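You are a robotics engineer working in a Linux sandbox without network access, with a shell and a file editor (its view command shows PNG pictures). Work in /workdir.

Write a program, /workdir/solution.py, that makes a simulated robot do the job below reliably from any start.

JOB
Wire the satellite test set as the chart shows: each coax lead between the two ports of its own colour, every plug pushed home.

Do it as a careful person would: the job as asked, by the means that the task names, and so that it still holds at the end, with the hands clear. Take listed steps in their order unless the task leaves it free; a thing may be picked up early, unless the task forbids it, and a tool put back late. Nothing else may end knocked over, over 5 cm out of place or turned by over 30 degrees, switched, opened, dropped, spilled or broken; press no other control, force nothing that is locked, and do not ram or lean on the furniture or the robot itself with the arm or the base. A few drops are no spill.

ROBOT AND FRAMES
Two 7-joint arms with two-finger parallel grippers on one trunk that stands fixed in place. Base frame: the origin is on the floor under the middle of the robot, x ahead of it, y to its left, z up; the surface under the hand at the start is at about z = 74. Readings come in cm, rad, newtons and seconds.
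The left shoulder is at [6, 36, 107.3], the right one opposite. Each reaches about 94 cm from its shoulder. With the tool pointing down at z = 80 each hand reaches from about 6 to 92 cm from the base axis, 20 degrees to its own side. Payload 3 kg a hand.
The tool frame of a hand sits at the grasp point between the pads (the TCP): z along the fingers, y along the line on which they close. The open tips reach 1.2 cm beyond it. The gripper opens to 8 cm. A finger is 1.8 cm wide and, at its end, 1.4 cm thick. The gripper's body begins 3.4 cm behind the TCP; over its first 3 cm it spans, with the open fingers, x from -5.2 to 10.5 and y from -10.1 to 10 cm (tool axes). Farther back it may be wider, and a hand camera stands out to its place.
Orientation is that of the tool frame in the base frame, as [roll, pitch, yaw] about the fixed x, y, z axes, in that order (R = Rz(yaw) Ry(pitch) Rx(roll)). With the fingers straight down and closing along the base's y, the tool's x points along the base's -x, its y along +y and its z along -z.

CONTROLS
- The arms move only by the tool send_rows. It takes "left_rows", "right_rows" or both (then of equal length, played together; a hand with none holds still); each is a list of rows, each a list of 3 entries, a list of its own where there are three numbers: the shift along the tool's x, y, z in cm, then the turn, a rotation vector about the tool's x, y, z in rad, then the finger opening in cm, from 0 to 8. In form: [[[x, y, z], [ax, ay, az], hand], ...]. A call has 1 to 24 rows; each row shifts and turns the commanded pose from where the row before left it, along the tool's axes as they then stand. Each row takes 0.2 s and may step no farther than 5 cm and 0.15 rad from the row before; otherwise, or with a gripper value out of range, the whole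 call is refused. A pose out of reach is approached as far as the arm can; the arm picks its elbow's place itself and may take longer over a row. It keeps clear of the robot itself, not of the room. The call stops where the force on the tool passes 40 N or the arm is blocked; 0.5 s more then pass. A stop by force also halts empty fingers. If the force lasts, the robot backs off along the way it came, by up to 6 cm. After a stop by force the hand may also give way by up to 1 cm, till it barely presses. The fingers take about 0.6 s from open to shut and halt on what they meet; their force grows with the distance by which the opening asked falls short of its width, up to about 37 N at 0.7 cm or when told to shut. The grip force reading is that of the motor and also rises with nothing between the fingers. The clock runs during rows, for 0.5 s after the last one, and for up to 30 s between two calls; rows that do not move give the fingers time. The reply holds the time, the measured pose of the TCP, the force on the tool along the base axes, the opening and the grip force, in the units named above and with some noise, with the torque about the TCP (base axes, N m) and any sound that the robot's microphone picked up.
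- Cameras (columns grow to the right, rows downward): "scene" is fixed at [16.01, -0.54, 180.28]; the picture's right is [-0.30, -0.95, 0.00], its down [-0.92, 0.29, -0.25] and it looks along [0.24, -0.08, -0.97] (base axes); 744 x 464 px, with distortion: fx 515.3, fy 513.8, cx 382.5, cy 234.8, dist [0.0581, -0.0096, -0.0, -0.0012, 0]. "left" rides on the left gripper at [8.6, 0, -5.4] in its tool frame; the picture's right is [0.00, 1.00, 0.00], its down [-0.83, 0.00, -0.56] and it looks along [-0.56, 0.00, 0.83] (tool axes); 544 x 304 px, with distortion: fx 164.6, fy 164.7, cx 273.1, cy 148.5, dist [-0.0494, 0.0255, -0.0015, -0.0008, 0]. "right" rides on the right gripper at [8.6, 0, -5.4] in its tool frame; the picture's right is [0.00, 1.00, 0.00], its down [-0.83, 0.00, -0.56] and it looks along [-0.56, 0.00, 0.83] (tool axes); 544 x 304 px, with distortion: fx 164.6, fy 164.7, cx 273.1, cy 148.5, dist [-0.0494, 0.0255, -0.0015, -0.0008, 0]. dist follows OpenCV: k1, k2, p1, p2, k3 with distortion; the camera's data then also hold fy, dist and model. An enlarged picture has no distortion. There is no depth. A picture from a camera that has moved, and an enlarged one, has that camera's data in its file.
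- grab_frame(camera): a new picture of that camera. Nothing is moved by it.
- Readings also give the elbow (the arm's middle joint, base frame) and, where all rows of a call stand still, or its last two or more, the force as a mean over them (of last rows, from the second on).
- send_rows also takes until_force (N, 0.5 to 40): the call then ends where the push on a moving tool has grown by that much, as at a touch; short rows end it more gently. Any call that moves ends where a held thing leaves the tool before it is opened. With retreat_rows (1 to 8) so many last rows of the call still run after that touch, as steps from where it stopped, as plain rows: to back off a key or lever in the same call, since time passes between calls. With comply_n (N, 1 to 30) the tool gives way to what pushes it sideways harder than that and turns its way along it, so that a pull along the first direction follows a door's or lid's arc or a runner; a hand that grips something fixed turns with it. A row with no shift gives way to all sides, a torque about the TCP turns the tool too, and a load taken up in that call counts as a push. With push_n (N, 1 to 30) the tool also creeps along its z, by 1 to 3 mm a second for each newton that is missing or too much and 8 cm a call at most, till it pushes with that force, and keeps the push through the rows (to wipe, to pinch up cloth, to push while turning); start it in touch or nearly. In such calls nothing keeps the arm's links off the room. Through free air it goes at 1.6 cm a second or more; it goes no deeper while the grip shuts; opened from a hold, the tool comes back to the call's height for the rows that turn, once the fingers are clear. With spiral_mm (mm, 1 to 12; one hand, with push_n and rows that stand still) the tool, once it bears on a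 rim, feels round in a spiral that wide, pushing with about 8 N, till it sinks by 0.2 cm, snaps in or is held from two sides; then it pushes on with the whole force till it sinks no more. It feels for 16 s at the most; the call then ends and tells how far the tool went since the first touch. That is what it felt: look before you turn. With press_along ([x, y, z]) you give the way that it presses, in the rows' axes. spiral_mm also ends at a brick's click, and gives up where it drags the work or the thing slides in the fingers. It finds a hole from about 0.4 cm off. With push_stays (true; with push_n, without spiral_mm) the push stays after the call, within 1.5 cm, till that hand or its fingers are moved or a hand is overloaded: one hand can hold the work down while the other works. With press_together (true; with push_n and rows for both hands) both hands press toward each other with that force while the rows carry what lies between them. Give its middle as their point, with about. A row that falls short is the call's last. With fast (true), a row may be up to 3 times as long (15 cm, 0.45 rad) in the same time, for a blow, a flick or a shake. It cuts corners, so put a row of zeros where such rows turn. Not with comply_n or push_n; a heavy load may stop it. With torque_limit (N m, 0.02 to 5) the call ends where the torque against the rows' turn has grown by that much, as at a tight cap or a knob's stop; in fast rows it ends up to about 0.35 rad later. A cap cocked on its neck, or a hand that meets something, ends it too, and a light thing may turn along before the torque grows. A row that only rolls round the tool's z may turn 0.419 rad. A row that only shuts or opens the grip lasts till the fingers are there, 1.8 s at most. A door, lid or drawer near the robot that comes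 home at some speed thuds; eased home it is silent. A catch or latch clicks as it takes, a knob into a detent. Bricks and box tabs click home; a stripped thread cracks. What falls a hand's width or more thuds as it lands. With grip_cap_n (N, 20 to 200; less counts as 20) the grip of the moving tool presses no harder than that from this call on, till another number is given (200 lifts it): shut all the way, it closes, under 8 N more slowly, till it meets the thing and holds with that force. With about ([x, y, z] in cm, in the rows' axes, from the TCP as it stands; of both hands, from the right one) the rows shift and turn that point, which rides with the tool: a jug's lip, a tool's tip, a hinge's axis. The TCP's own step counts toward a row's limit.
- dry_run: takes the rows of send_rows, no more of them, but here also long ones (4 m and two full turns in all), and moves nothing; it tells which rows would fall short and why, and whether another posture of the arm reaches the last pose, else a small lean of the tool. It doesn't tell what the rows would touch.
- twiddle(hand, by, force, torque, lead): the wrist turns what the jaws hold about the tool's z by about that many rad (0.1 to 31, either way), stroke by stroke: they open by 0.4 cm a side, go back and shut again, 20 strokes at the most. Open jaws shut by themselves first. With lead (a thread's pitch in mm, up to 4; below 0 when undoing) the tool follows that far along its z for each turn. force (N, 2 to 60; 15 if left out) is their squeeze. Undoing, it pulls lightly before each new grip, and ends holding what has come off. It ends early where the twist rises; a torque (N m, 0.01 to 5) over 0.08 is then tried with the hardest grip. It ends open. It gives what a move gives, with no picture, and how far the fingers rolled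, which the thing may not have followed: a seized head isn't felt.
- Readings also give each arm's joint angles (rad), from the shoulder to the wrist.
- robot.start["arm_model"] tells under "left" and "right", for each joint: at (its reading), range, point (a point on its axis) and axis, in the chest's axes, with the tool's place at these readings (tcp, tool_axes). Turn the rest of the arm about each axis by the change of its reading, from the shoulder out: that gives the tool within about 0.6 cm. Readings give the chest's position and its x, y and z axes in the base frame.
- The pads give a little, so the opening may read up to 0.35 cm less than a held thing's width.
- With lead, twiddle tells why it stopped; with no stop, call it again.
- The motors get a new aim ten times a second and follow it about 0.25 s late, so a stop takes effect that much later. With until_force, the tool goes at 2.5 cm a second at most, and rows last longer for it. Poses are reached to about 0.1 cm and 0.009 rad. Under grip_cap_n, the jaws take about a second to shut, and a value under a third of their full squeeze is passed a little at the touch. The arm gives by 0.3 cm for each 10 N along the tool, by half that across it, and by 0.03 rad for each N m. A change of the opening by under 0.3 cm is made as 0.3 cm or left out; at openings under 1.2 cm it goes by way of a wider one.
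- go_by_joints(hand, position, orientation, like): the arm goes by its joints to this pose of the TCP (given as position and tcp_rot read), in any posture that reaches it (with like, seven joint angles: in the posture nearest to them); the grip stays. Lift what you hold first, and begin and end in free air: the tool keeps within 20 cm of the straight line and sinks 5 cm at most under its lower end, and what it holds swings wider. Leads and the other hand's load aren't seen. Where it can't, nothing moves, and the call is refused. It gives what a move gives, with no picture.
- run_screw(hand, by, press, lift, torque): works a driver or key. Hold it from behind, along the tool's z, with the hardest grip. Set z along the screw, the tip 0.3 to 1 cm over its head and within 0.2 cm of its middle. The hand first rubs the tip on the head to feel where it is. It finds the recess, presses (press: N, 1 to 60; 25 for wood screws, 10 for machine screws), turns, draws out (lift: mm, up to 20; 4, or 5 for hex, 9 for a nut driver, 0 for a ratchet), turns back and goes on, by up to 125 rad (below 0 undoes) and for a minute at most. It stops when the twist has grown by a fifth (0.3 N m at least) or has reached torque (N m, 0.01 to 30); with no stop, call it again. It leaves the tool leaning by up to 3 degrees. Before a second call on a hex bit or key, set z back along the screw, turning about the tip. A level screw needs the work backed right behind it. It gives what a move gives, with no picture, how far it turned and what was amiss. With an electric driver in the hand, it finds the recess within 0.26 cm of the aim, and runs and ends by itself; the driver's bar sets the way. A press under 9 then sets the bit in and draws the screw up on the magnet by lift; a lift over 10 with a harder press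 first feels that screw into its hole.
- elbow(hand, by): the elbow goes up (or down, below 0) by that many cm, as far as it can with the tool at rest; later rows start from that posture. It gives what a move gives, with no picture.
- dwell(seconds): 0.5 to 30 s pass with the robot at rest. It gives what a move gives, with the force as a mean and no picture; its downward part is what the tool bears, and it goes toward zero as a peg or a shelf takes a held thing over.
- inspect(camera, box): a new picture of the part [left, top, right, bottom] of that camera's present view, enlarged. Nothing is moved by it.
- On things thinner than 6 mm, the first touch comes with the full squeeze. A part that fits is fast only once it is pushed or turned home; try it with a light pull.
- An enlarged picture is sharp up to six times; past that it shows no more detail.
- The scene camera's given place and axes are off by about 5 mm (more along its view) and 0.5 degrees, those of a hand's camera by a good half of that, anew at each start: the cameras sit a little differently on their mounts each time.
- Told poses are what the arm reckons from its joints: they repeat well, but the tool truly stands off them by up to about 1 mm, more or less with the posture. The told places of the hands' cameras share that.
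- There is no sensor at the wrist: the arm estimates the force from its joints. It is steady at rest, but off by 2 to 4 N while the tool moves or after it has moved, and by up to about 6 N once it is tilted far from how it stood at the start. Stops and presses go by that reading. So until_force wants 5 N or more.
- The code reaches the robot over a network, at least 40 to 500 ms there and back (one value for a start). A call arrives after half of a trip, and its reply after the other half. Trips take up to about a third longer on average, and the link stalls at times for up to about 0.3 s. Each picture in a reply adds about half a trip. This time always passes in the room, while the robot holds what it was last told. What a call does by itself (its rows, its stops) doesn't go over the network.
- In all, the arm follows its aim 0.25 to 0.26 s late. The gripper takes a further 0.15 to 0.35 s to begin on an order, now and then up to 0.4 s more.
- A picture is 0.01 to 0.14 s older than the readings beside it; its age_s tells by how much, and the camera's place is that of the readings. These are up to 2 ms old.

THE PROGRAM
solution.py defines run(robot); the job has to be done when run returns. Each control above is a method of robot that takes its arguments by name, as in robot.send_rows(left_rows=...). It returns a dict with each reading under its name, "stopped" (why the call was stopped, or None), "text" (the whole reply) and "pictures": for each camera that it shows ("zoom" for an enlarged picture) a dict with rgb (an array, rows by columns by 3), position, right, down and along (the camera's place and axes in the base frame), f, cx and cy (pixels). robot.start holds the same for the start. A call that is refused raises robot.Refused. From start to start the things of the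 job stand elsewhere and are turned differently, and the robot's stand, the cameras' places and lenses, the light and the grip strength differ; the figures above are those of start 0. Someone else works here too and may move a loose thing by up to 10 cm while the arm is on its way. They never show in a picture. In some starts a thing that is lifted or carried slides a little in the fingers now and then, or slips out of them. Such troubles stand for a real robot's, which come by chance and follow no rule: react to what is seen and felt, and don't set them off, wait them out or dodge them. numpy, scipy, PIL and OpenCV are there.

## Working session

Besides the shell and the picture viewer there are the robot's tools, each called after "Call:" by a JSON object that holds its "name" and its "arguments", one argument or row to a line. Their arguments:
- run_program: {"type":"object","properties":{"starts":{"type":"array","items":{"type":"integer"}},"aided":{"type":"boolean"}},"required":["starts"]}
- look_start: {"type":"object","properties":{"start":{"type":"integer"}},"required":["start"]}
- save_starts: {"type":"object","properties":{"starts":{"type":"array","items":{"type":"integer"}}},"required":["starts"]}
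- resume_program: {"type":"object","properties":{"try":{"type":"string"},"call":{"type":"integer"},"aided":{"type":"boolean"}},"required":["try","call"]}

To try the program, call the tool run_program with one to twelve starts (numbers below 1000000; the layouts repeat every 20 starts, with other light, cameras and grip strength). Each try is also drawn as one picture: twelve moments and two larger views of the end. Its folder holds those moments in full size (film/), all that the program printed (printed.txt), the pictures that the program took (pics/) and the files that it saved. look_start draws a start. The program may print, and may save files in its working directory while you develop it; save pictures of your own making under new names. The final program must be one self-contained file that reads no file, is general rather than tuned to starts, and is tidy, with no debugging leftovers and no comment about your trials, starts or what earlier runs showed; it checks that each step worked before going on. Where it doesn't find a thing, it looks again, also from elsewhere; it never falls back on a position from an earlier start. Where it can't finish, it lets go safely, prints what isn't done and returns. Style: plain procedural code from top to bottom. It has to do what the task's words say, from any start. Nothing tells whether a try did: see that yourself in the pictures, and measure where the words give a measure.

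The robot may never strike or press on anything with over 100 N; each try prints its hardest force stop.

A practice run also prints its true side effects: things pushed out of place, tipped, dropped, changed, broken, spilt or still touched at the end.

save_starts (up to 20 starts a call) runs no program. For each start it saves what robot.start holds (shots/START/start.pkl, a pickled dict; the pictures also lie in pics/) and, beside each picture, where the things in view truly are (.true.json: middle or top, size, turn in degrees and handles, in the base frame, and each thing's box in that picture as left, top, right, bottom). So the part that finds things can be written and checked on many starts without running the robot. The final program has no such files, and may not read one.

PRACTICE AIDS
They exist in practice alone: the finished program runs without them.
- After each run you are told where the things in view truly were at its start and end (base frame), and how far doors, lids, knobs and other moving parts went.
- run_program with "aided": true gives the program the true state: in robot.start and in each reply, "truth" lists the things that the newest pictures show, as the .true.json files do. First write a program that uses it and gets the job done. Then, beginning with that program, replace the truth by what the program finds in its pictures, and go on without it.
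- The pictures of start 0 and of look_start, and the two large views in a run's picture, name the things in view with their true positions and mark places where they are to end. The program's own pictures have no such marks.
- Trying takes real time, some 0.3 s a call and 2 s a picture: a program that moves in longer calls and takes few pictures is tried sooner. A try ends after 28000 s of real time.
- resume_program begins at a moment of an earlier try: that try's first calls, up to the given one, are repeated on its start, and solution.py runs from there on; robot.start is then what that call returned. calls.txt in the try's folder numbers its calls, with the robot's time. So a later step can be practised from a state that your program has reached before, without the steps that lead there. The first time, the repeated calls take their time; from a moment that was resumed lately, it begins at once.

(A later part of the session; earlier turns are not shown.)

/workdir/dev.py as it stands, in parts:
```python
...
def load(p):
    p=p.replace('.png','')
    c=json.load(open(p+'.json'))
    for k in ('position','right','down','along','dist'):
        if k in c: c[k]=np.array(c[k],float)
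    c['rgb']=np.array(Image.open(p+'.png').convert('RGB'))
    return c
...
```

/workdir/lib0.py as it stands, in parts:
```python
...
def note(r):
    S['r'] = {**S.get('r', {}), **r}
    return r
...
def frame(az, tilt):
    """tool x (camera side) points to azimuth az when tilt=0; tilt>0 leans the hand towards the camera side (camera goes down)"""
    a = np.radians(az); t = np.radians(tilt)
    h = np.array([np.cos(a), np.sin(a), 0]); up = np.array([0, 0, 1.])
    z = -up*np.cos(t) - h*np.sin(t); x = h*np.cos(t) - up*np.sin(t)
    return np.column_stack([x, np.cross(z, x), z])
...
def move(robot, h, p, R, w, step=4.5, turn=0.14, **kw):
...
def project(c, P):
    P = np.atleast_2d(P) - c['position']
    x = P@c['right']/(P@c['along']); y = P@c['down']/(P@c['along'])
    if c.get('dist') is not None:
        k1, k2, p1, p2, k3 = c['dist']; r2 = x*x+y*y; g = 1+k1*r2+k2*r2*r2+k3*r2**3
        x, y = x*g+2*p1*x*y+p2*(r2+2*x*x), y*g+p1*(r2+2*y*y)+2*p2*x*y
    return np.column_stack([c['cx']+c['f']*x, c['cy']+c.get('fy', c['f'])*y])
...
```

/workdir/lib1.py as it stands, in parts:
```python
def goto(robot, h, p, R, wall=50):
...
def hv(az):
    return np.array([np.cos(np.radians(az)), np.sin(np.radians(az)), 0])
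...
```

```bash
cd /workdir; ls; cat lib0.py; cat arm.py; cat lib1.py; cat dev.py; cat mont.py
```

```text
arm.py
dev.py
ex1.py
kin.py
lib0.py
lib1.py
mont.py
pics
runs
shots
solution.py
start0
t1.py
v
import numpy as np, cv2, pickle, os, time
from scipy.spatial.transform import Rotation as Rot
np.set_printoptions(precision=2, suppress=True, linewidth=200)
S = {}
def note(r):
    S['r'] = {**S.get('r', {}), **r}
    return r
def pose(h):
    r = S['r']
    return np.array(r[h+'_position'], float), Rot.from_euler('xyz', r[h+'_tcp_rot']).as_matrix()
def frame(az, tilt):
    """tool x (camera side) points to azimuth az when tilt=0; tilt>0 leans the hand towards the camera side (camera goes down)"""
    a = np.radians(az); t = np.radians(tilt)
    h = np.array([np.cos(a), np.sin(a), 0]); up = np.array([0, 0, 1.])
    z = -up*np.cos(t) - h*np.sin(t); x = h*np.cos(t) - up*np.sin(t)
    return np.column_stack([x, np.cross(z, x), z])
def rows_to(p0, R0, p, R, w, step=4.5, turn=0.14):
    rv = Rot.from_matrix(R0.T@R).as_rotvec()
    n = max(1, int(np.ceil(max(np.linalg.norm(p-p0)/step, np.linalg.norm(rv)/turn))))
    out = []
    for i in range(n):
        Ri = R0@Rot.from_rotvec(rv*i/n).as_matrix()
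        out.append([(Ri.T@(p-p0)/n).tolist(), (rv/n).tolist(), w])
    return out
def move(robot, h, p, R, w, step=4.5, turn=0.14, **kw):
    p0, R0 = pose(h)
    p = np.array(p, float)
    rows = rows_to(p0, R0, p, R, w, step, turn)
    for i in range(0, len(rows), 24):
        r = note(robot.send_rows(**{h+'_rows': rows[i:i+24]}, **kw))
        if r['stopped']: break
    p1, R1 = pose(h)
    print(h, 'at', p1, 'err', p1-p, round(float(Rot.from_matrix(R.T@R1).magnitude()), 3), 'F', r[h+'_wrist_force'], 'w', r[h+'_gripper_width'], r['stopped'], 'q', r[h+'_joint angles'])
    return r
def project(c, P):
    P = np.atleast_2d(P) - c['position']
    x = P@c['right']/(P@c['along']); y = P@c['down']/(P@c['along'])
    if c.get('dist') is not None:
        k1, k2, p1, p2, k3 = c['dist']; r2 = x*x+y*y; g = 1+k1*r2+k2*r2*r2+k3*r2**3
        x, y = x*g+2*p1*x*y+p2*(r2+2*x*x), y*g+p1*(r2+2*y*y)+2*p2*x*y
    return np.column_stack([c['cx']+c['f']*x, c['cy']+c.get('fy', c['f'])*y])
def zoom(robot, cam, P, half, c=None):
    c = c or S['r']['pictures'][cam]
    u, v = project(c, P)[0]
    r = robot.inspect(camera=cam, box=[int(u-half*1.5), int(v-half), int(u+half*1.5), int(v+half)])
    return r
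UPPER, ELBOW_OFF, FORE, WRIST_OFF, TOOL_LEN = 31.6, 8.25, 38.4, 8.8, 20.7
SHOULDER = np.array([6.0, -36.0, 107.3])
LIM = np.array([[-2.86234, 2.86234], [-1.72788, 1.72788], [-2.86234, 2.86234], [0.10472, 3.03687], [-2.86234, 2.86234], [-0.57596, 3.12414], [-3.64774, 2.07694]])
def dot(a, b):
    return (a*b).sum(-1)
def turned(a, b, t):
    c, s = np.cos(t)[..., None], np.sin(t)[..., None]
    return c*a+s*b, c*b-s*a
def mirror(hand):
    return np.array([1., -1., 1.]) if hand == 'left' else np.ones(3)
def chain(hand, q):
    q = np.atleast_2d(q); n = len(q)
    ex, ey, ez = [np.tile(e, (n, 1)) for e in np.eye(3)]
    n1, a2 = turned(ex, ey, q[:, 0])
    a3, n2 = turned(ez, n1, q[:, 1])
    n3, a4 = turned(n2, a2, q[:, 2])
    a5, n5 = turned(a3, n3, q[:, 3])
    m5, a6 = turned(n5, a4, q[:, 4])
    z, x6 = turned(a5, m5, q[:, 5])
    x, y = turned(x6, a6, q[:, 6])
    top = SHOULDER+UPPER*a3; E = top+ELBOW_OFF*n3; root = E-ELBOW_OFF*n5; W = root+FORE*a5
    Q = W-WRIST_OFF*x6; p = Q+TOOL_LEN*z
    m = mirror(hand)
    R = np.stack([x*m, y*m*m[1], z*m], -1)
    balls = np.stack([top, (top+SHOULDER)/2, E+4*a4, E-4*a4, root, root+12*a5, root+24*a5+3*a6, W-8*a5+6*a6, W+7.5*a6, W, Q-2*z, Q+6*z], 1)*m
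    return p*m, R, balls
BALL_R = np.array([7.5, 7.5, 7.5, 7.5, 7.0, 7.0, 6.5, 6.0, 6.0, 6.0, 6.0, 5.5])
def postures(hand, p, R, n=120):
    m = mirror(hand)
    p = p*m; x, y, z = R[:, 0]*m, R[:, 1]*m*m[1], R[:, 2]*m
    q7 = np.linspace(LIM[6, 0], LIM[6, 1], n)
    x6, a6 = turned(x, y, -q7)
    D = p-TOOL_LEN*z+WRIST_OFF*x6-SHOULDER
    l1, l2 = np.hypot(UPPER, ELBOW_OFF), np.hypot(FORE, ELBOW_OFF)
    out = []
    with np.errstate(invalid='ignore'):
        q4 = np.arctan(ELBOW_OFF/UPPER)+np.arctan(ELBOW_OFF/FORE)+np.arccos((dot(D, D)-l1**2-l2**2)/(2*l1*l2))
        A = UPPER*np.cos(q4)+ELBOW_OFF*np.sin(q4)+FORE
        B = ELBOW_OFF*np.cos(q4)-UPPER*np.sin(q4)-ELBOW_OFF
        dz, dx = D@z, dot(D, x6)
        for side in (1, -1):
            q6 = np.arctan2(-dx, dz)+side*np.arccos(A/np.hypot(dx, dz))
            q6 = (q6+1) % (2*np.pi)-1
            a5, m5 = turned(z, x6, -q6)
            n5 = (D-A[:, None]*a5)/B[:, None]
            a4 = np.cross(a5, n5)
            a3, n3 = turned(a5, n5, -q4)
            q5 = np.arctan2(dot(m5, a4), dot(m5, n5))
            for lean in (1, -1):
                q1 = np.arctan2(lean*a3[:, 1], lean*a3[:, 0])
                a2 = np.column_stack([-np.sin(q1), np.cos(q1), 0*q1])
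                q3 = np.arctan2(dot(a2, n3), dot(a2, a4))
                out.append(np.column_stack([q1, lean*np.arccos(a3[:, 2]), q3, q4, q5, q6, q7]))
        q = np.vstack(out)
        return q[((q > LIM[:, 0]) & (q < LIM[:, 1])).all(1)]
def joint_cost(q):
    room = np.minimum(q-LIM[:, 0], LIM[:, 1]-q)
    return (np.maximum(0, 0.45-room)**2).sum(1)*20+0.1*(q[:, 2]**2+q[:, 4]**2)+0.5*np.maximum(0, 0.8-q[:, 3])**2*10
def goto(robot, h, p, R, wall=50):
    p = np.array(p, float)
    q = postures(h, p, R, 400); P, _, B = chain(h, q)
    q0 = np.array(S['r'][h+'_joint angles'])
    c = joint_cost(q)+np.maximum(0, (B[:, :, 1]+BALL_R).max(1)-wall)**2*0.2+np.maximum(0, 80-(B[:, :, 2]-BALL_R).min(1))**2*0.2+0.15*((q-q0)**2).sum(1)
    q = q[c.argmin()]
    t = S['r']['t']; t0 = time.time()
    r = note(robot.go_by_joints(hand=h, position=p.tolist(), orientation=Rot.from_matrix(R).as_euler('xyz').tolist(), like=q.tolist()))
    p1, R1 = pose(h)
    print(h, 'go', p1, 'err', p1-p, round(float(Rot.from_matrix(R.T@R1).magnitude()), 3), 'dq', np.array(r[h+'_joint angles'])-q, 'q', q, 'w', r[h+'_gripper_width'], r['stopped'], 'dt', round(r['t']-t, 1), round(time.time()-t0, 1))
    return r
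def snap(robot, cam, P, half):
    c = robot.grab_frame(camera=cam)['pictures'][cam]
    zoom(robot, cam, P, half, c)
def zoom(robot, cam, P, half, c=None):
    u, v = project(c, P)[0]; H, W = c['rgb'].shape[:2]
    u = np.clip(u, half*1.5, W-half*1.5); v = np.clip(v, half, H-half)
    return robot.inspect(camera=cam, box=[int(u-half*1.5), int(v-half), int(u+half*1.5), int(v+half)])
def hv(az):
    return np.array([np.cos(np.radians(az)), np.sin(np.radians(az)), 0])
def pick(robot, h, c, az):
    g = np.array([c[0], c[1], 75.55]) - 0.75*hv(az)
    R = frame(az, -50)
    goto(robot, h, g+[0,0,8], R)
    move(robot, h, g+[0,0,1], R, 3)
    move(robot, h, g, R, 3, step=0.5, until_force=8)
    move(robot, h, g, R, 0)
    move(robot, h, g+[0,0,12], R, 0)
import json, numpy as np, cv2
from PIL import Image
np.set_printoptions(precision=2, suppress=True, linewidth=200)
def load(p):
    p=p.replace('.png','')
    c=json.load(open(p+'.json'))
    for k in ('position','right','down','along','dist'):
        if k in c: c[k]=np.array(c[k],float)
    c['rgb']=np.array(Image.open(p+'.png').convert('RGB'))
    return c
def ray(c,uv):
    uv=np.array(uv,float).reshape(-1,1,2)
    K=np.array([[c['f'],0,c['cx']],[0,c.get('fy',c['f']),c['cy']],[0,0,1]])
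    n=cv2.undistortPoints(uv,K,c.get('dist',np.zeros(5))).reshape(-1,2)
    d=n[:,:1]*c['right']+n[:,1:]*c['down']+c['along']
    return d/np.linalg.norm(d,axis=1,keepdims=True)
def hit(c,uv,axis,val):
    d=ray(c,uv); t=(val-c['position'][axis])/d[:,axis]
    return c['position']+d*t[:,None]
def tri(obs):
    A=np.zeros((3,3)); b=np.zeros(3)
    for c,uv in obs:
        d=ray(c,uv)[0]; M=np.eye(3)-np.outer(d,d); A+=M; b+=M@c['position']
    return np.linalg.solve(A,b)
from lib0 import project
def top(c, z, x0, x1, y0, y1, s):
    xs=np.arange(x1,x0,-1/s); ys=np.arange(y1,y0,-1/s)
    X,Y=np.meshgrid(xs,ys,indexing='ij')
    P=np.stack([X,Y,np.full_like(X,z)],-1).reshape(-1,3)
    uv=project(c,P); uv[((P-c['position'])@c['along'])<1]=-100
    uv=uv.reshape(X.shape+(2,)).astype(np.float32)
    return cv2.remap(c['rgb'],uv[...,0],uv[...,1],cv2.INTER_LINEAR)
def grid(im,x0,x1,y0,y1,s,step=10):
    im=im.copy()
    for x in range(int(np.ceil(x0/step))*step,int(x1)+1,step):
        v=int((x1-x)*s); im[v:v+1,::3]=(0,255,255); cv2.putText(im,str(x),(0,v),0,0.35,(0,255,255))
    for y in range(int(np.ceil(y0/step))*step,int(y1)+1,step):
        u=int((y1-y)*s); im[::3,u:u+1]=(0,255,255); cv2.putText(im,str(y),(u,10),0,0.35,(0,255,255))
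    return im
import sys
from PIL import Image, ImageDraw
def mont(files, out, cols=2, scale=1.0):
    ims=[Image.open(f).convert('RGB') for f in files]
    ims=[i.resize((int(i.width*scale),int(i.height*scale)),Image.LANCZOS) for i in ims]
    w=max(i.width for i in ims); h=max(i.height for i in ims)
    M=Image.new('RGB',(w*cols,h*((len(ims)+cols-1)//cols)))
    d=ImageDraw.Draw(M)
    for k,(i,f) in enumerate(zip(ims,files)):
        M.paste(i,((k%cols)*w,(k//cols)*h)); d.text(((k%cols)*w+3,(k//cols)*h+3),f.split('/')[-1],fill=(255,0,255))
    M.save(out)
if __name__=='__main__':
    mont(sys.argv[4:],sys.argv[1],int(sys.argv[2]),float(sys.argv[3]))
```

```bash
cd /workdir; cat ex1.py; ls runs; ls runs/010_start1 runs/010_start1/pics; cat shots/0/*.true.json 2>/dev/null | head -c 3000; ls shots/0 shots/0/pics
```

```text
def run(robot):
    note(robot.start)
    t = time.time()
    rows = {}
    for h, y in (('left', 24), ('right', -20)):
        p, R = pose(h); rows[h] = (p, R, np.array([47, y, 106.]), frame(180, -15))
    def mk(h, n=10):
        p0, R0, p, R = rows[h]; rv = Rot.from_matrix(R0.T@R).as_rotvec()
        return [[((R0@Rot.from_rotvec(rv*i/n).as_matrix()).T@(p-p0)/n).tolist(), (rv/n).tolist(), 8] for i in range(n)]
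    r = note(robot.send_rows(left_rows=mk('left'), right_rows=mk('right')))
    print(r['stopped'], r['left_position'], r['right_position'])
    for h in ('left', 'right'):
        robot.grab_frame(camera=h)
        robot.inspect(camera=h, box=[152, 70, 392, 205])
    robot.inspect(camera='left', box=[30, 70, 270, 205])
    robot.inspect(camera='right', box=[274, 70, 514, 205])
    r = robot.inspect(camera='right', box=[250, 100, 300, 200]); print(r['text'], r['pictures']['zoom']['rgb'].shape, time.time()-t)
002_start0
003_start0
004_start0
005_start0
006_start0
007_start0
008_start0
009_start0
010_start1
010_start10
010_start12
010_start14
010_start17
010_start18
010_start2
010_start3
010_start4
010_start5
010_start7
010_start9
runs/010_start1:
calls.txt
film
film.png
pics
printed.txt
solution.py

runs/010_start1/pics:
000_left.json
000_left.png
000_right.json
000_right.png
000_scene.json
000_scene.png
002_left.json
002_left.png
003_zoom.json
003_zoom.png
004_right.json
004_right.png
005_zoom.json
005_zoom.png
006_zoom.json
006_zoom.png
007_zoom.json
007_zoom.png
009_zoom.json
009_zoom.png
shots/0:
pics
start.pkl

shots/0/pics:
000_left.json
000_left.png
000_left.true.json
000_right.json
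000_right.png
000_right.true.json
000_scene.json
000_scene.png
000_scene.true.json
```

View /workdir/start0/pics/000_scene.png

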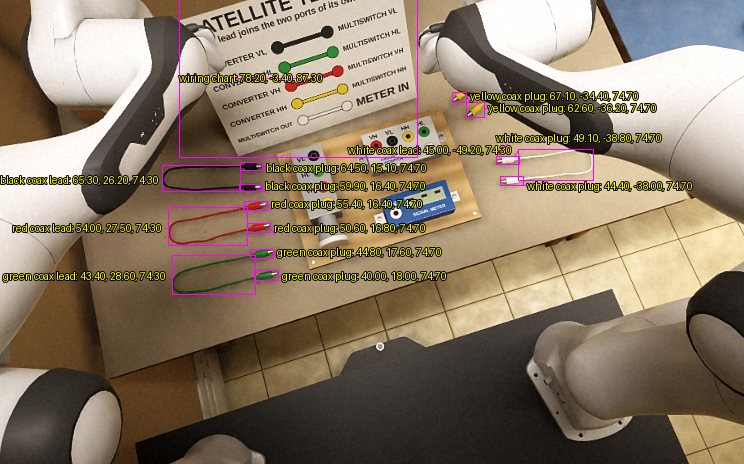

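```bash
cd /workdir; python mont.py v/m.png 2 1.0 runs/010_start1/pics/00{2_left,4_right,3_zoom,5_zoom,6_zoom,7_zoom}.png; cat shots/0/pics/000_scene.true.json | head -c 2500
```

```text
{"time_s": 0.0, "things": [{"name": "black coax lead", "centre": [65.3, 26.2, 74.3], "corners": [[60.5, 18.5, 74.7], [65.1, 17.1, 74.7], [68.9, 32.6, 74.2], [66.3, 33.9, 74.2]], "top_z": 74.7, "box": [162, 165, 240, 191]}, {"name": "black coax plug", "centre": [59.9, 16.4, 74.7], "size": [1.5, 1.5, 4.7], "yaw": -17.0, "tilt": 90, "foot_top_z": [73.7, 75.7], "box": [239, 184, 261, 191]}, {"name": "black coax plug", "centre": [64.5, 15.1, 74.7], "size": [1.5, 1.5, 4.7], "yaw": -17.0, "tilt": 90, "foot_top_z": [73.7, 75.7], "box": [240, 162, 262, 170]}, {"name": "green coax lead", "centre": [43.4, 28.6, 74.3], "corners": [[40.2, 20.1, 74.7], [45.0, 19.7, 74.7], [45.6, 35.7, 74.2], [42.3, 36.0, 74.2]], "top_z": 74.7, "box": [172, 255, 255, 294]}, {"name": "green coax plug", "centre": [40.0, 18.0, 74.7], "size": [1.5, 1.5, 4.7], "yaw": -5.0, "tilt": 90, "foot_top_z": [73.7, 75.7], "box": [254, 270, 278, 280]}, {"name": "green coax plug", "centre": [44.8, 17.6, 74.7], "size": [1.5, 1.5, 4.7], "yaw": -5.0, "tilt": 90, "foot_top_z": [73.7, 75.7], "box": [250, 249, 273, 258]}, {"name": "red coax lead", "centre": [54.0, 27.5, 74.3], "corners": [[50.8, 19.0, 74.7], [55.6, 18.5, 74.7], [56.6, 34.3, 74.2], [53.1, 34.7, 74.2]], "top_z": 74.7, "box": [168, 207, 247, 245]}, {"name": "red coax plug", "centre": [50.6, 16.8, 74.7], "size": [1.5, 1.5, 4.7], "yaw": -5.0, "tilt": 90, "foot_top_z": [73.7, 75.7], "box": [247, 223, 270, 232]}, {"name": "red coax plug", "centre": [55.4, 16.4, 74.7], "size": [1.5, 1.5, 4.7], "yaw": -5.0, "tilt": 90, "foot_top_z": [73.7, 75.7], "box": [244, 201, 267, 210]}, {"name":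 "yellow coax lead", "centre": [69.0, -45.4, 74.3], "corners": [[63.5, -38.2, 74.7], [69.9, -52.2, 74.2], [73.2, -51.5, 74.2], [67.9, -36.4, 74.7]], "top_z": 74.7}, {"name": "yellow coax plug", "centre": [62.6, -36.2, 74.7], "size": [1.5, 1.5, 4.7], "yaw": 22.0, "tilt": 90, "foot_top_z": [73.7, 75.7], "box": [466, 102, 484, 117]}, {"name": "yellow coax plug", "centre": [67.1, -34.4, 74.7], "size": [1.5, 1.5, 4.7], "yaw": 22.0, "tilt": 90, "foot_top_z": [73.7, 75.7], "box": [452, 92, 466, 102]}, {"name": "white coax lead", "centre": [45.0, -49.2, 74.3], "corners": [[41.7, -55.3, 74.2], [45.8, -56.2, 74.2], [48.8, -40.9, 74.7], [44.0, -40.2, 74.7]], "top_z": 74.7, "box": [518, 149, 593, 180]}, {"name": "white coax plug", "centre": [44.4, -38.0, 74.7], "size": [1.5, 1.5, 4.7], "yaw": -9.0, "tilt": 90, "foot_top_z": [73.7, 75.7], "box": [500, 176, 523, 185]}, {"name": "white c
```

View /workdir/v/m.png

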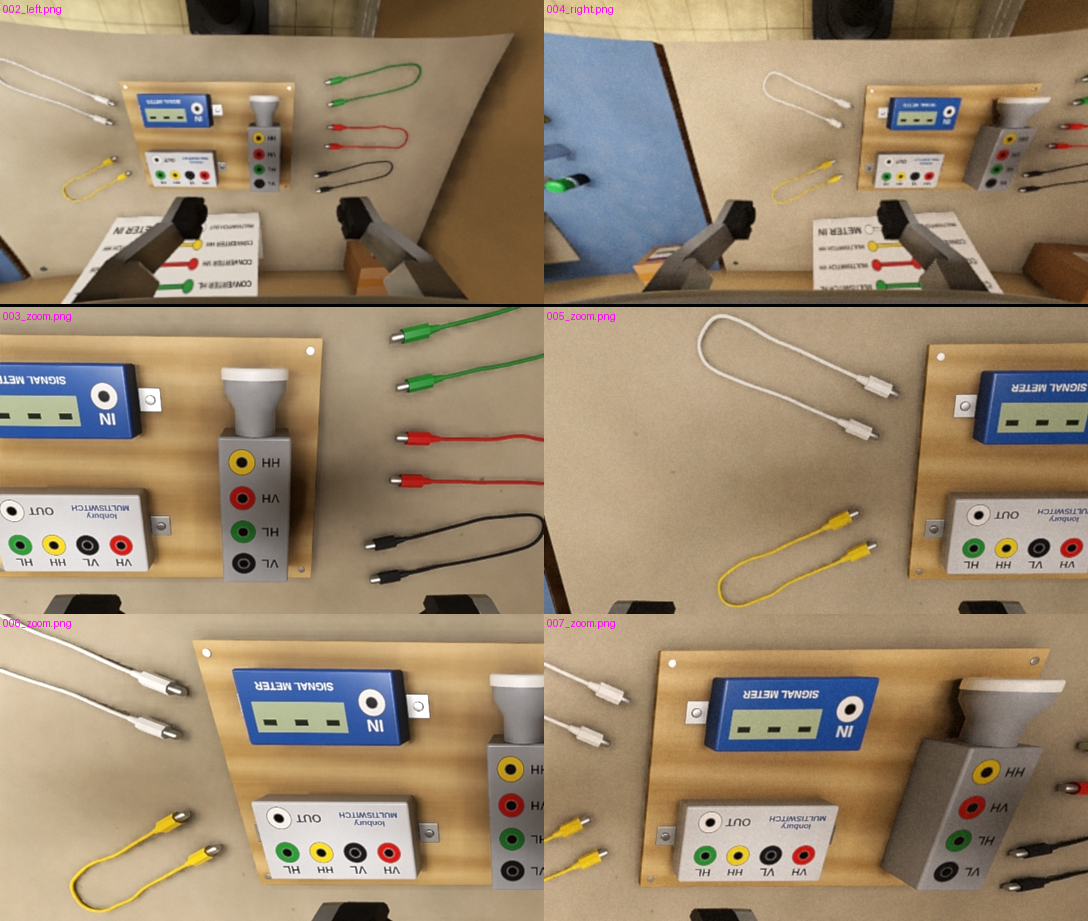

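```bash
cd /workdir; ls runs/005_start0/pics/*.png runs/007_start0/pics/*.png | xargs -n1 basename | tr '\n' ' '; echo; cat runs/007_start0/calls.txt | cut -c1-100 | head -40; python - <<'E'
import json,glob
zs=set()
for s in range(20):
    for f in glob.glob(f'shots/{s}/pics/*.true.json'):
        for t in json.load(open(f))['things']:
            if 'plug' in t['name']: zs.add(t['centre'][2])
print(zs)
E
```

```text
000_left.png 000_right.png 000_scene.png 004_left.png 005_zoom.png 008_left.png 010_zoom.png 012_left.png 013_zoom.png 016_left.png 017_zoom.png 018_right.png 019_zoom.png 022_right.png 023_zoom.png 025_right.png 026_zoom.png 028_left.png 029_zoom.png 030_scene.png 000_left.png 000_right.png 000_scene.png 009_scene.png 011_right.png 012_zoom.png 015_right.png 016_zoom.png 018_right.png 020_zoom.png 022_right.png 023_zoom.png 028_right.png 029_zoom.png 035_zoom.png 041_zoom.png 047_zoom.png 052_right.png 053_zoom.png 055_left.png 056_zoom.png 
1 3.5 s go_by_joints
2 6.5 s go_by_joints
3 8.4 s send_rows
4 9.8 s send_rows
5 11.5 s send_rows
6 13.1 s send_rows
7 13.6 s grab_frame
8 16.8 s go_by_joints
9 17.3 s grab_frame
10 18.0 s inspect
11 20.4 s go_by_joints
12 20.9 s grab_frame
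13 21.7 s inspect
14 24.9 s dwell
15 25.5 s grab_frame
16 26.2 s inspect
17 28.5 s go_by_joints
18 29.1 s grab_frame
19 29.9 s inspect
20 34.1 s go_by_joints
21 35.7 s send_rows
22 37.2 s send_rows
23 37.7 s grab_frame
24 38.4 s inspect
25 39.8 s send_rows
26 41.1 s send_rows
27 42.3 s send_rows
28 43.5 s send_rows
29 44.0 s inspect
30 45.5 s send_rows
31 46.7 s send_rows
32 47.9 s send_rows
33 49.1 s send_rows
34 49.6 s inspect
35 51.1 s send_rows
36 52.3 s send_rows
37 53.5 s send_rows
38 54.6 s send_rows
39 55.1 s inspect
40 58.3 s send_rows
{74.7}
```

```bash
cd /workdir; python mont.py v/m.png 2 1.0 runs/007_start0/pics/{022_right,023_zoom,029_zoom,047_zoom,012_zoom,016_zoom}.png; cat runs/007_start0/pics/023_zoom.json
```

```text
{"position": [51.96, -34.93, 102.16], "right": [-1.0, 0.0025, -0.0021], "down": [-0.0003, 0.5853, 0.8108], "along": [0.0033, 0.8108, -0.5853], "f": 351.4, "cx": 271.7, "cy": 5.1, "age_s": 0.018}
```

View /workdir/v/m.png

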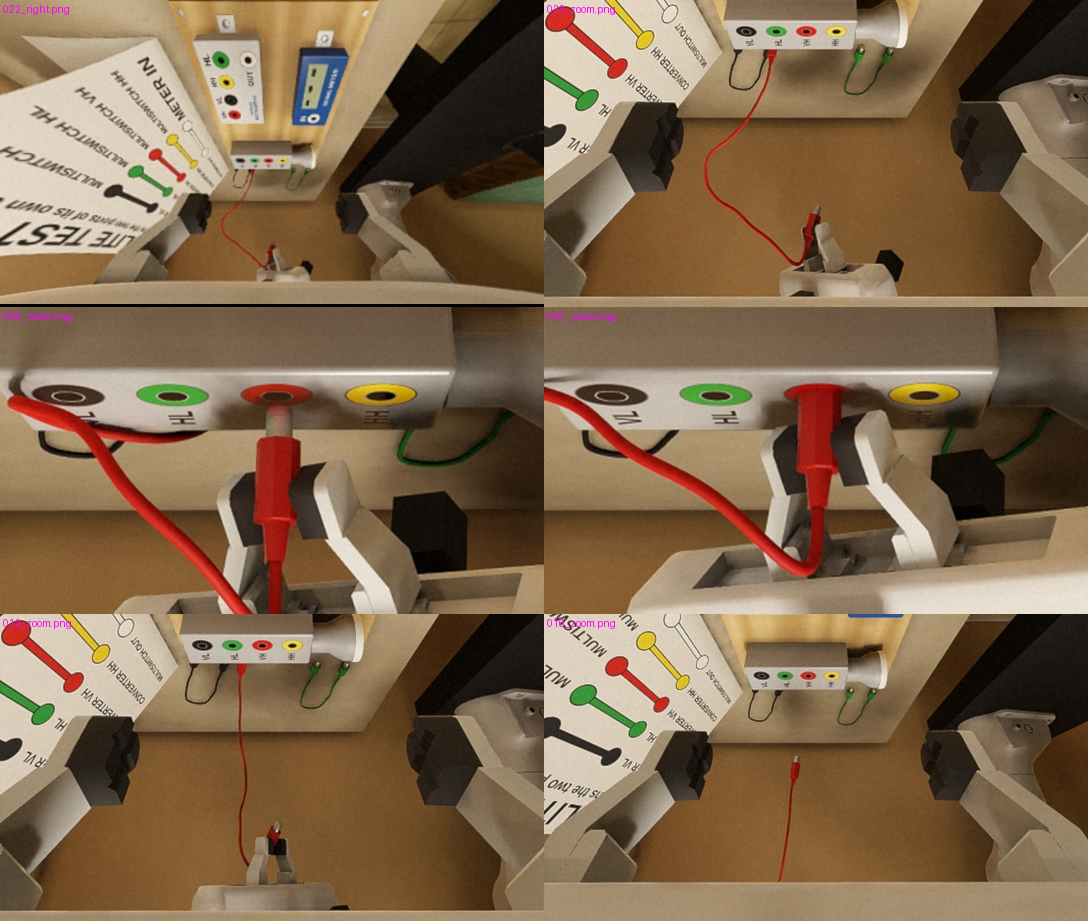

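```bash
cd /workdir; python mont.py v/m.png 2 1.0 runs/005_start0/pics/{008_left,010_zoom,012_left,013_zoom,016_left,017_zoom}.png runs/007_start0/pics/{055_left,056_zoom}.png; cat runs/005_start0/pics/017_zoom.json
```

```text
{"position": [55.14, 15.67, 97.65], "right": [-0.9963, 0.0859, -0.0029], "down": [0.0835, 0.9598, -0.2681], "along": [-0.0202, -0.2673, -0.9634], "f": 611.7, "cx": 283.2, "cy": -121.1, "age_s": 0.031}
```

View /workdir/v/m.png

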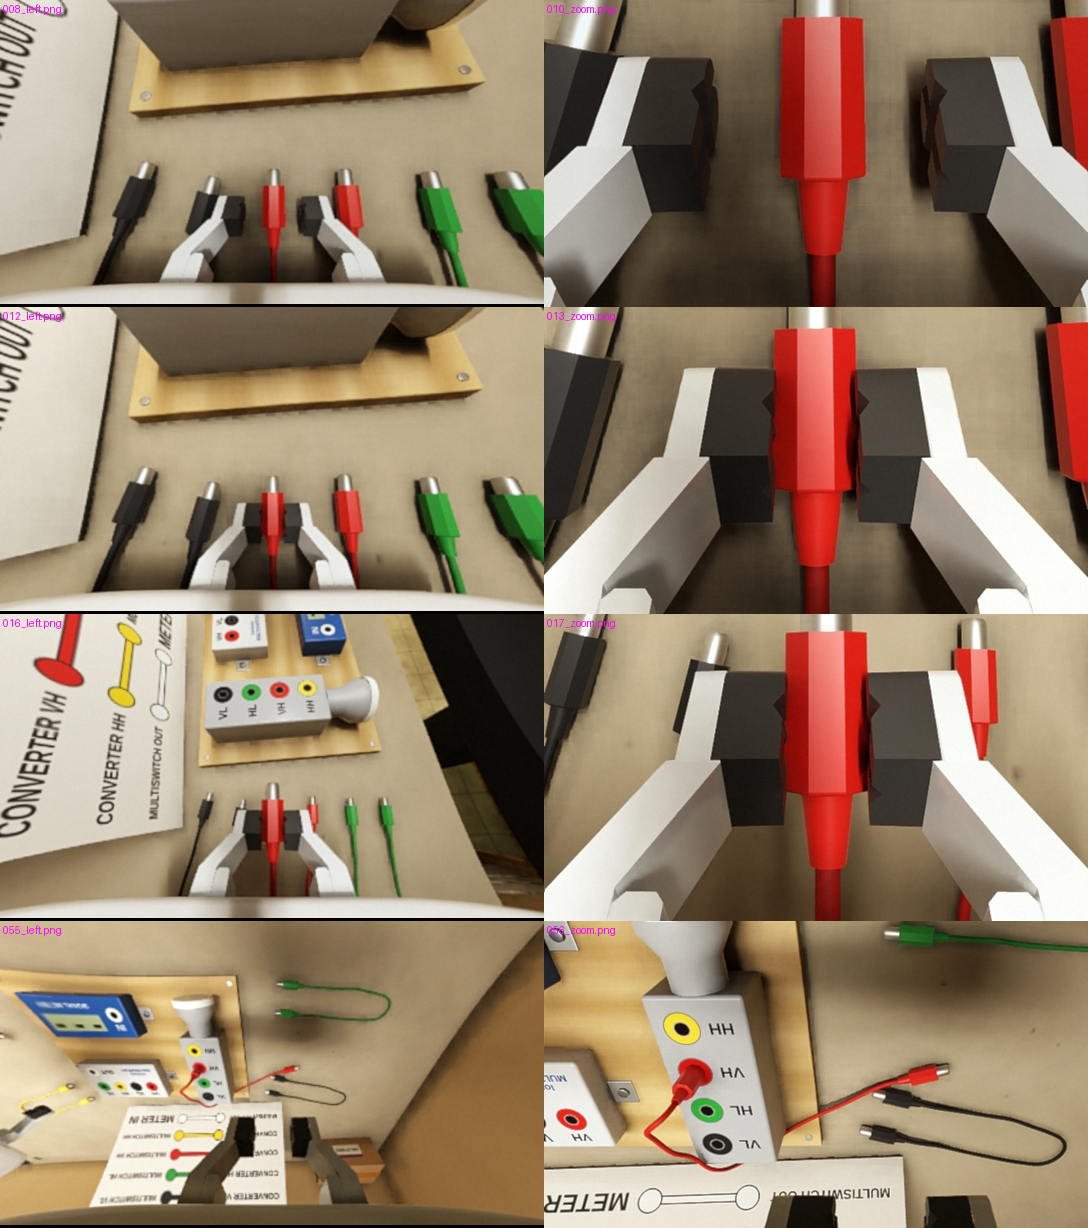

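```bash
cd /workdir; cat > t2.py <<'E'
from dev import *
import glob
cols={}
for s in range(20):
  for cam in ('left','right'):
    c=load(f'shots/{s}/pics/000_{cam}')
    for t in json.load(open(f'shots/{s}/pics/000_{cam}.true.json'))['things']:
        if 'plug' in t['name'] and 'box' in t:
            l,tp,r,b=t['box']
            if r-l<14: continue
            u,v=(l+r)//2,(tp+b)//2
            if 0<u<543 and 0<v<303: cols.setdefault(t['name'].split()[0],[]).append(np.median(c['rgb'][v-1:v+2,u-1:u+2].reshape(-1,3),0))
for k,v in cols.items():
    v=np.array(v); print(k,len(v),np.percentile(v,[10,50,90],axis=0).round().tolist())
for s in range(20):
    T={}
    for f in glob.glob(f'shots/{s}/pics/*.true.json'):
        for t in json.load(open(f))['things']: T[(t['name'],tuple(t['centre']))]=t
    ch=[t for t in T.values() if 'chart' in t['name']]
    print(s,[(t['centre'],t['yaw']) for t in ch],' '.join(f"{t['name'][0]}({t['centre'][0]:.0f},{t['centre'][1]:.0f},{t['yaw']:.0f})" for k,t in sorted(T.items()) if 'plug' in t['name']))
print(ch)
E
python t2.py; python mont.py v/m.png 4 0.5 runs/010_start*/pics/00{2_left,4_right}.png
```

```text
black 77 [[15.0, 11.0, 7.0], [28.0, 23.0, 18.0], [46.0, 41.0, 30.0]]
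red 70 [[111.0, 13.0, 7.0], [168.0, 29.0, 20.0], [204.0, 63.0, 57.0]]
yellow 65 [[199.0, 167.0, 30.0], [227.0, 192.0, 47.0], [249.0, 220.0, 76.0]]
white 44 [[211.0, 201.0, 188.0], [244.0, 237.0, 223.0], [255.0, 255.0, 251.0]]
green 30 [[26.0, 66.0, 22.0], [44.0, 111.0, 42.0], [96.0, 152.0, 95.0]]
0 [([78.2, -3.4, 87.3], -87.0)] b(60,16,-17) b(64,15,-17) g(40,18,-5) g(45,18,-5) r(51,17,-5) r(55,16,-5) w(44,-38,-9) w(49,-39,-9) y(63,-36,22) y(67,-34,22)
1 [] b(61,38,13) b(66,39,13) g(38,38,13) g(43,39,13) r(48,40,-1) r(53,40,-1) w(43,-14,-23) w(47,-16,-23) y(58,-17,28) y(62,-15,28)
2 [([74.7, 6.8, 87.3], -96.0)] b(58,36,10) b(62,37,14) g(34,38,9) g(39,39,9) r(46,37,-27) r(50,35,-28) w(42,-16,-5) w(47,-16,-5) y(52,-20,13) y(57,-19,13)
3 [] b(64,28,-15) b(69,27,-15) g(39,24,14) g(44,25,14) r(54,29,21) r(58,31,21) w(53,-27,-10) w(58,-28,-10) y(68,-25,4) y(73,-25,4)
4 [([85.6, -21.8, 87.3], -101.0)] b(68,16,12) b(73,17,12) g(44,16,20) g(48,18,20) r(55,21,-13) r(59,20,-13) w(50,-39,23) w(55,-37,23) y(61,-38,3) y(66,-38,3)
5 [([87.4, 10.0, 87.3], -95.0)] b(66,29,-10) b(71,28,-10) g(43,32,7) g(48,33,7) r(56,31,-22) r(60,29,-22) w(49,-20,-10) w(54,-21,-10) y(67,-23,-31) y(72,-25,-31)
6 [([87.1, -4.5, 87.3], -105.0)] b(64,14,13) b(69,15,13) g(44,20,0) g(49,20,0) r(53,16,1) r(58,16,1) w(47,-37,-7) w(51,-37,-7) y(58,-40,3) y(63,-40,3)
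7 [([79.6, -6.4, 87.3], -96.0)] b(62,25,-11) b(67,24,-11) g(37,24,-26) g(41,23,-18) r(48,19,3) r(53,19,5) w(39,-32,-22) w(43,-33,-22) y(61,-33,-34) y(65,-36,-34)
8 [([80.4, -3.9, 87.3], -101.0)] b(66,31,-11) b(71,30,-11) g(36,28,22) g(41,30,22) r(52,32,12) r(57,33,12) w(46,-26,-25) w(50,-28,-25) y(58,-25,-4) y(62,-25,-4)
9 [([78.3, 7.2, 87.3], -98.0)] b(59,40,-21) b(63,38,-21) g(36,38,10) g(41,39,10) r(46,40,-26) r(51,38,-26) w(42,-21,14) w(47,-20,7) y(55,-14,-26) y(60,-16,-26)
10 [([75.8, -9.2, 87.3], -99.0)] b(66,17,-2) b(71,17,-2) g(36,30,25) g(40,32,25) r(48,26,-24) r(53,24,-24) w(41,-28,11) w(46,-28,9) y(56,-27,-29) y(58,-28,-23)
11 [([77.5, -5.1, 87.3], -103.0)] b(57,26,25) b(62,28,25) g(30,24,-8) g(35,24,-8) r(42,27,9) r(47,28,9) w(38,-29,23) w(43,-27,23) y(52,-24,-16) y(56,-26,-20)
12 [([81.8, 6.0, 87.3], -89.0)] b(62,34,-26) b(66,32,-26) g(39,32,-3) g(44,32,-3) r(49,28,3) r(54,28,3) w(40,-23,3) w(44,-23,3) y(54,-20,-6) y(59,-20,-6)
13 [([82.9, -7.2, 87.3], -80.0)] b(61,15,-2) b(66,15,-2) g(36,15,9) g(40,15,9) r(51,17,19) r(55,19,19) w(44,-34,-1) w(49,-34,-1) y(55,-36,-3) y(60,-37,-3)
14 [([77.6, 4.0, 87.3], -101.0)] b(56,27,-8) b(61,26,-8) g(36,27,-24) g(40,26,-25) r(47,31,4) r(52,30,-3) w(37,-29,11) w(42,-28,11) y(48,-28,14) y(53,-26,14)
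15 [([85.9, 4.5, 87.3], -98.0)] b(67,32,-8) b(72,31,-8) g(41,30,20) g(45,32,20) r(56,30,-1) r(61,30,-1) w(50,-25,-5) w(54,-26,-5) y(62,-18,2) y(67,-18,2)
16 [([84.5, -6.2, 87.3], -92.0)] b(67,28,10) b(72,28,10) g(41,25,24) g(46,27,24) r(58,28,-2) r(62,28,-2) w(43,-23,-17) w(48,-25,-17) y(65,-29,28) y(69,-27,28)
17 [([79.7, -10.4, 87.3], -87.0)] b(65,21,18) b(70,22,18) g(30,23,30) g(34,25,30) r(46,26,28) r(50,28,28) w(40,-24,3) w(45,-24,3) y(59,-27,26) y(63,-25,26)
18 [([88.5, 3.3, 87.3], -82.0)] b(67,40,-12) b(72,39,-12) g(44,37,9) g(49,38,9) r(57,41,-31) r(61,38,-31) w(52,-22,-16) w(57,-23,-16) y(62,-16,-17) y(66,-17,-17)
19 [([81.1, -5.5, 87.3], -96.0)] b(55,26,23) b(59,28,25) g(35,25,-8) g(40,24,-8) r(45,26,-4) r(50,26,-12) w(41,-24,-2) w(46,-24,-2) y(50,-28,-7) y(55,-28,-7)
[{'name': 'wiring chart', 'centre': [81.1, -5.5, 87.3], 'size': [42.0, 19.3, 26.5], 'yaw': -96.0, 'tilt': 0, 'foot_top_z': [74.0, 100.5], 'box': [22, 168, 249, 288]}]
```

View /workdir/v/m.png

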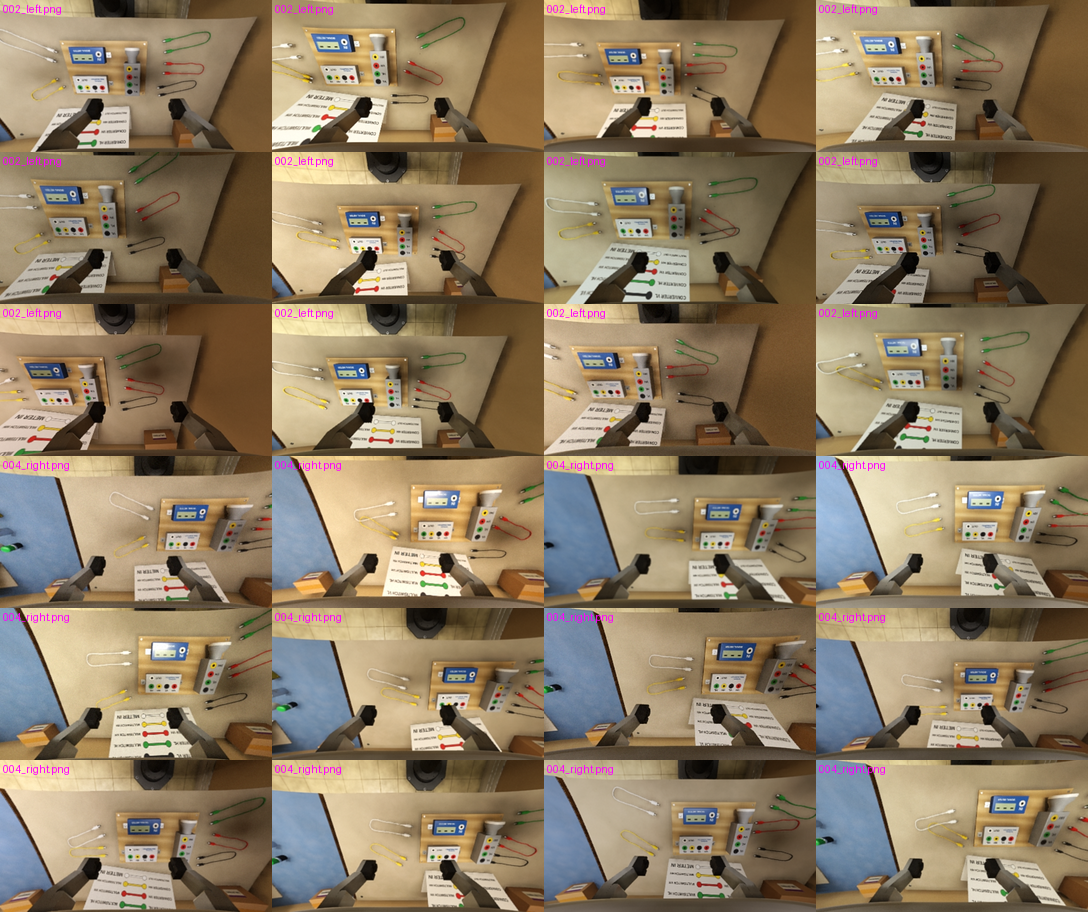

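```bash
cd /workdir; cat > ex2.py <<'E'
def run(robot):
    note(robot.start)
    R = frame(265, -50)
    c = np.array([55.4, 16.4, 74.7])
    g = np.array([c[0], c[1], 75.55]) - 0.75*hv(265)
    goto(robot, 'left', g+[0,0,8], R)
    def z(P, half):
        c = robot.grab_frame(camera='left')['pictures']['left']
        u, v = project(c, P)[0]
        robot.inspect(camera='left', box=[int(u-half*1.77), int(v-half), int(u+half*1.77), int(v+half)])
    z(c, 32)
    move(robot, 'left', g+[0,0,3], R, 4); z(c, 42)
    move(robot, 'left', g+[0,0,0.5], R, 4); z(c, 50)
    move(robot, 'left', g+[4,0,3], R, 4); z(c, 42)
    move(robot, 'left', g+[-4,0,3], R, 4); z(c, 42)
    move(robot, 'left', g+[0,0,14], R, 4)
    R = frame(120, 40)
    port = np.array([53.17, 1.3, 80.2])
    goto(robot, 'left', port+0.85*hv(120)+[0,0,14], R); z(port, 27)
    move(robot, 'left', port+0.85*hv(120)+[0,0,10], R, 4); z(port, 27)
    move(robot, 'left', port+0.85*hv(120)+[0,0,7], R, 4); z(port, 27)
    move(robot, 'left', port+0.85*hv(120)+[0,0,4.5], R, 4); z(port, 27)
    move(robot, 'left', port-4*hv(120)+[0,0,7], R, 4); z(port, 32)
E
cat lib0.py arm.py lib1.py ex2.py > solution.py
```

```text
(no output)
```

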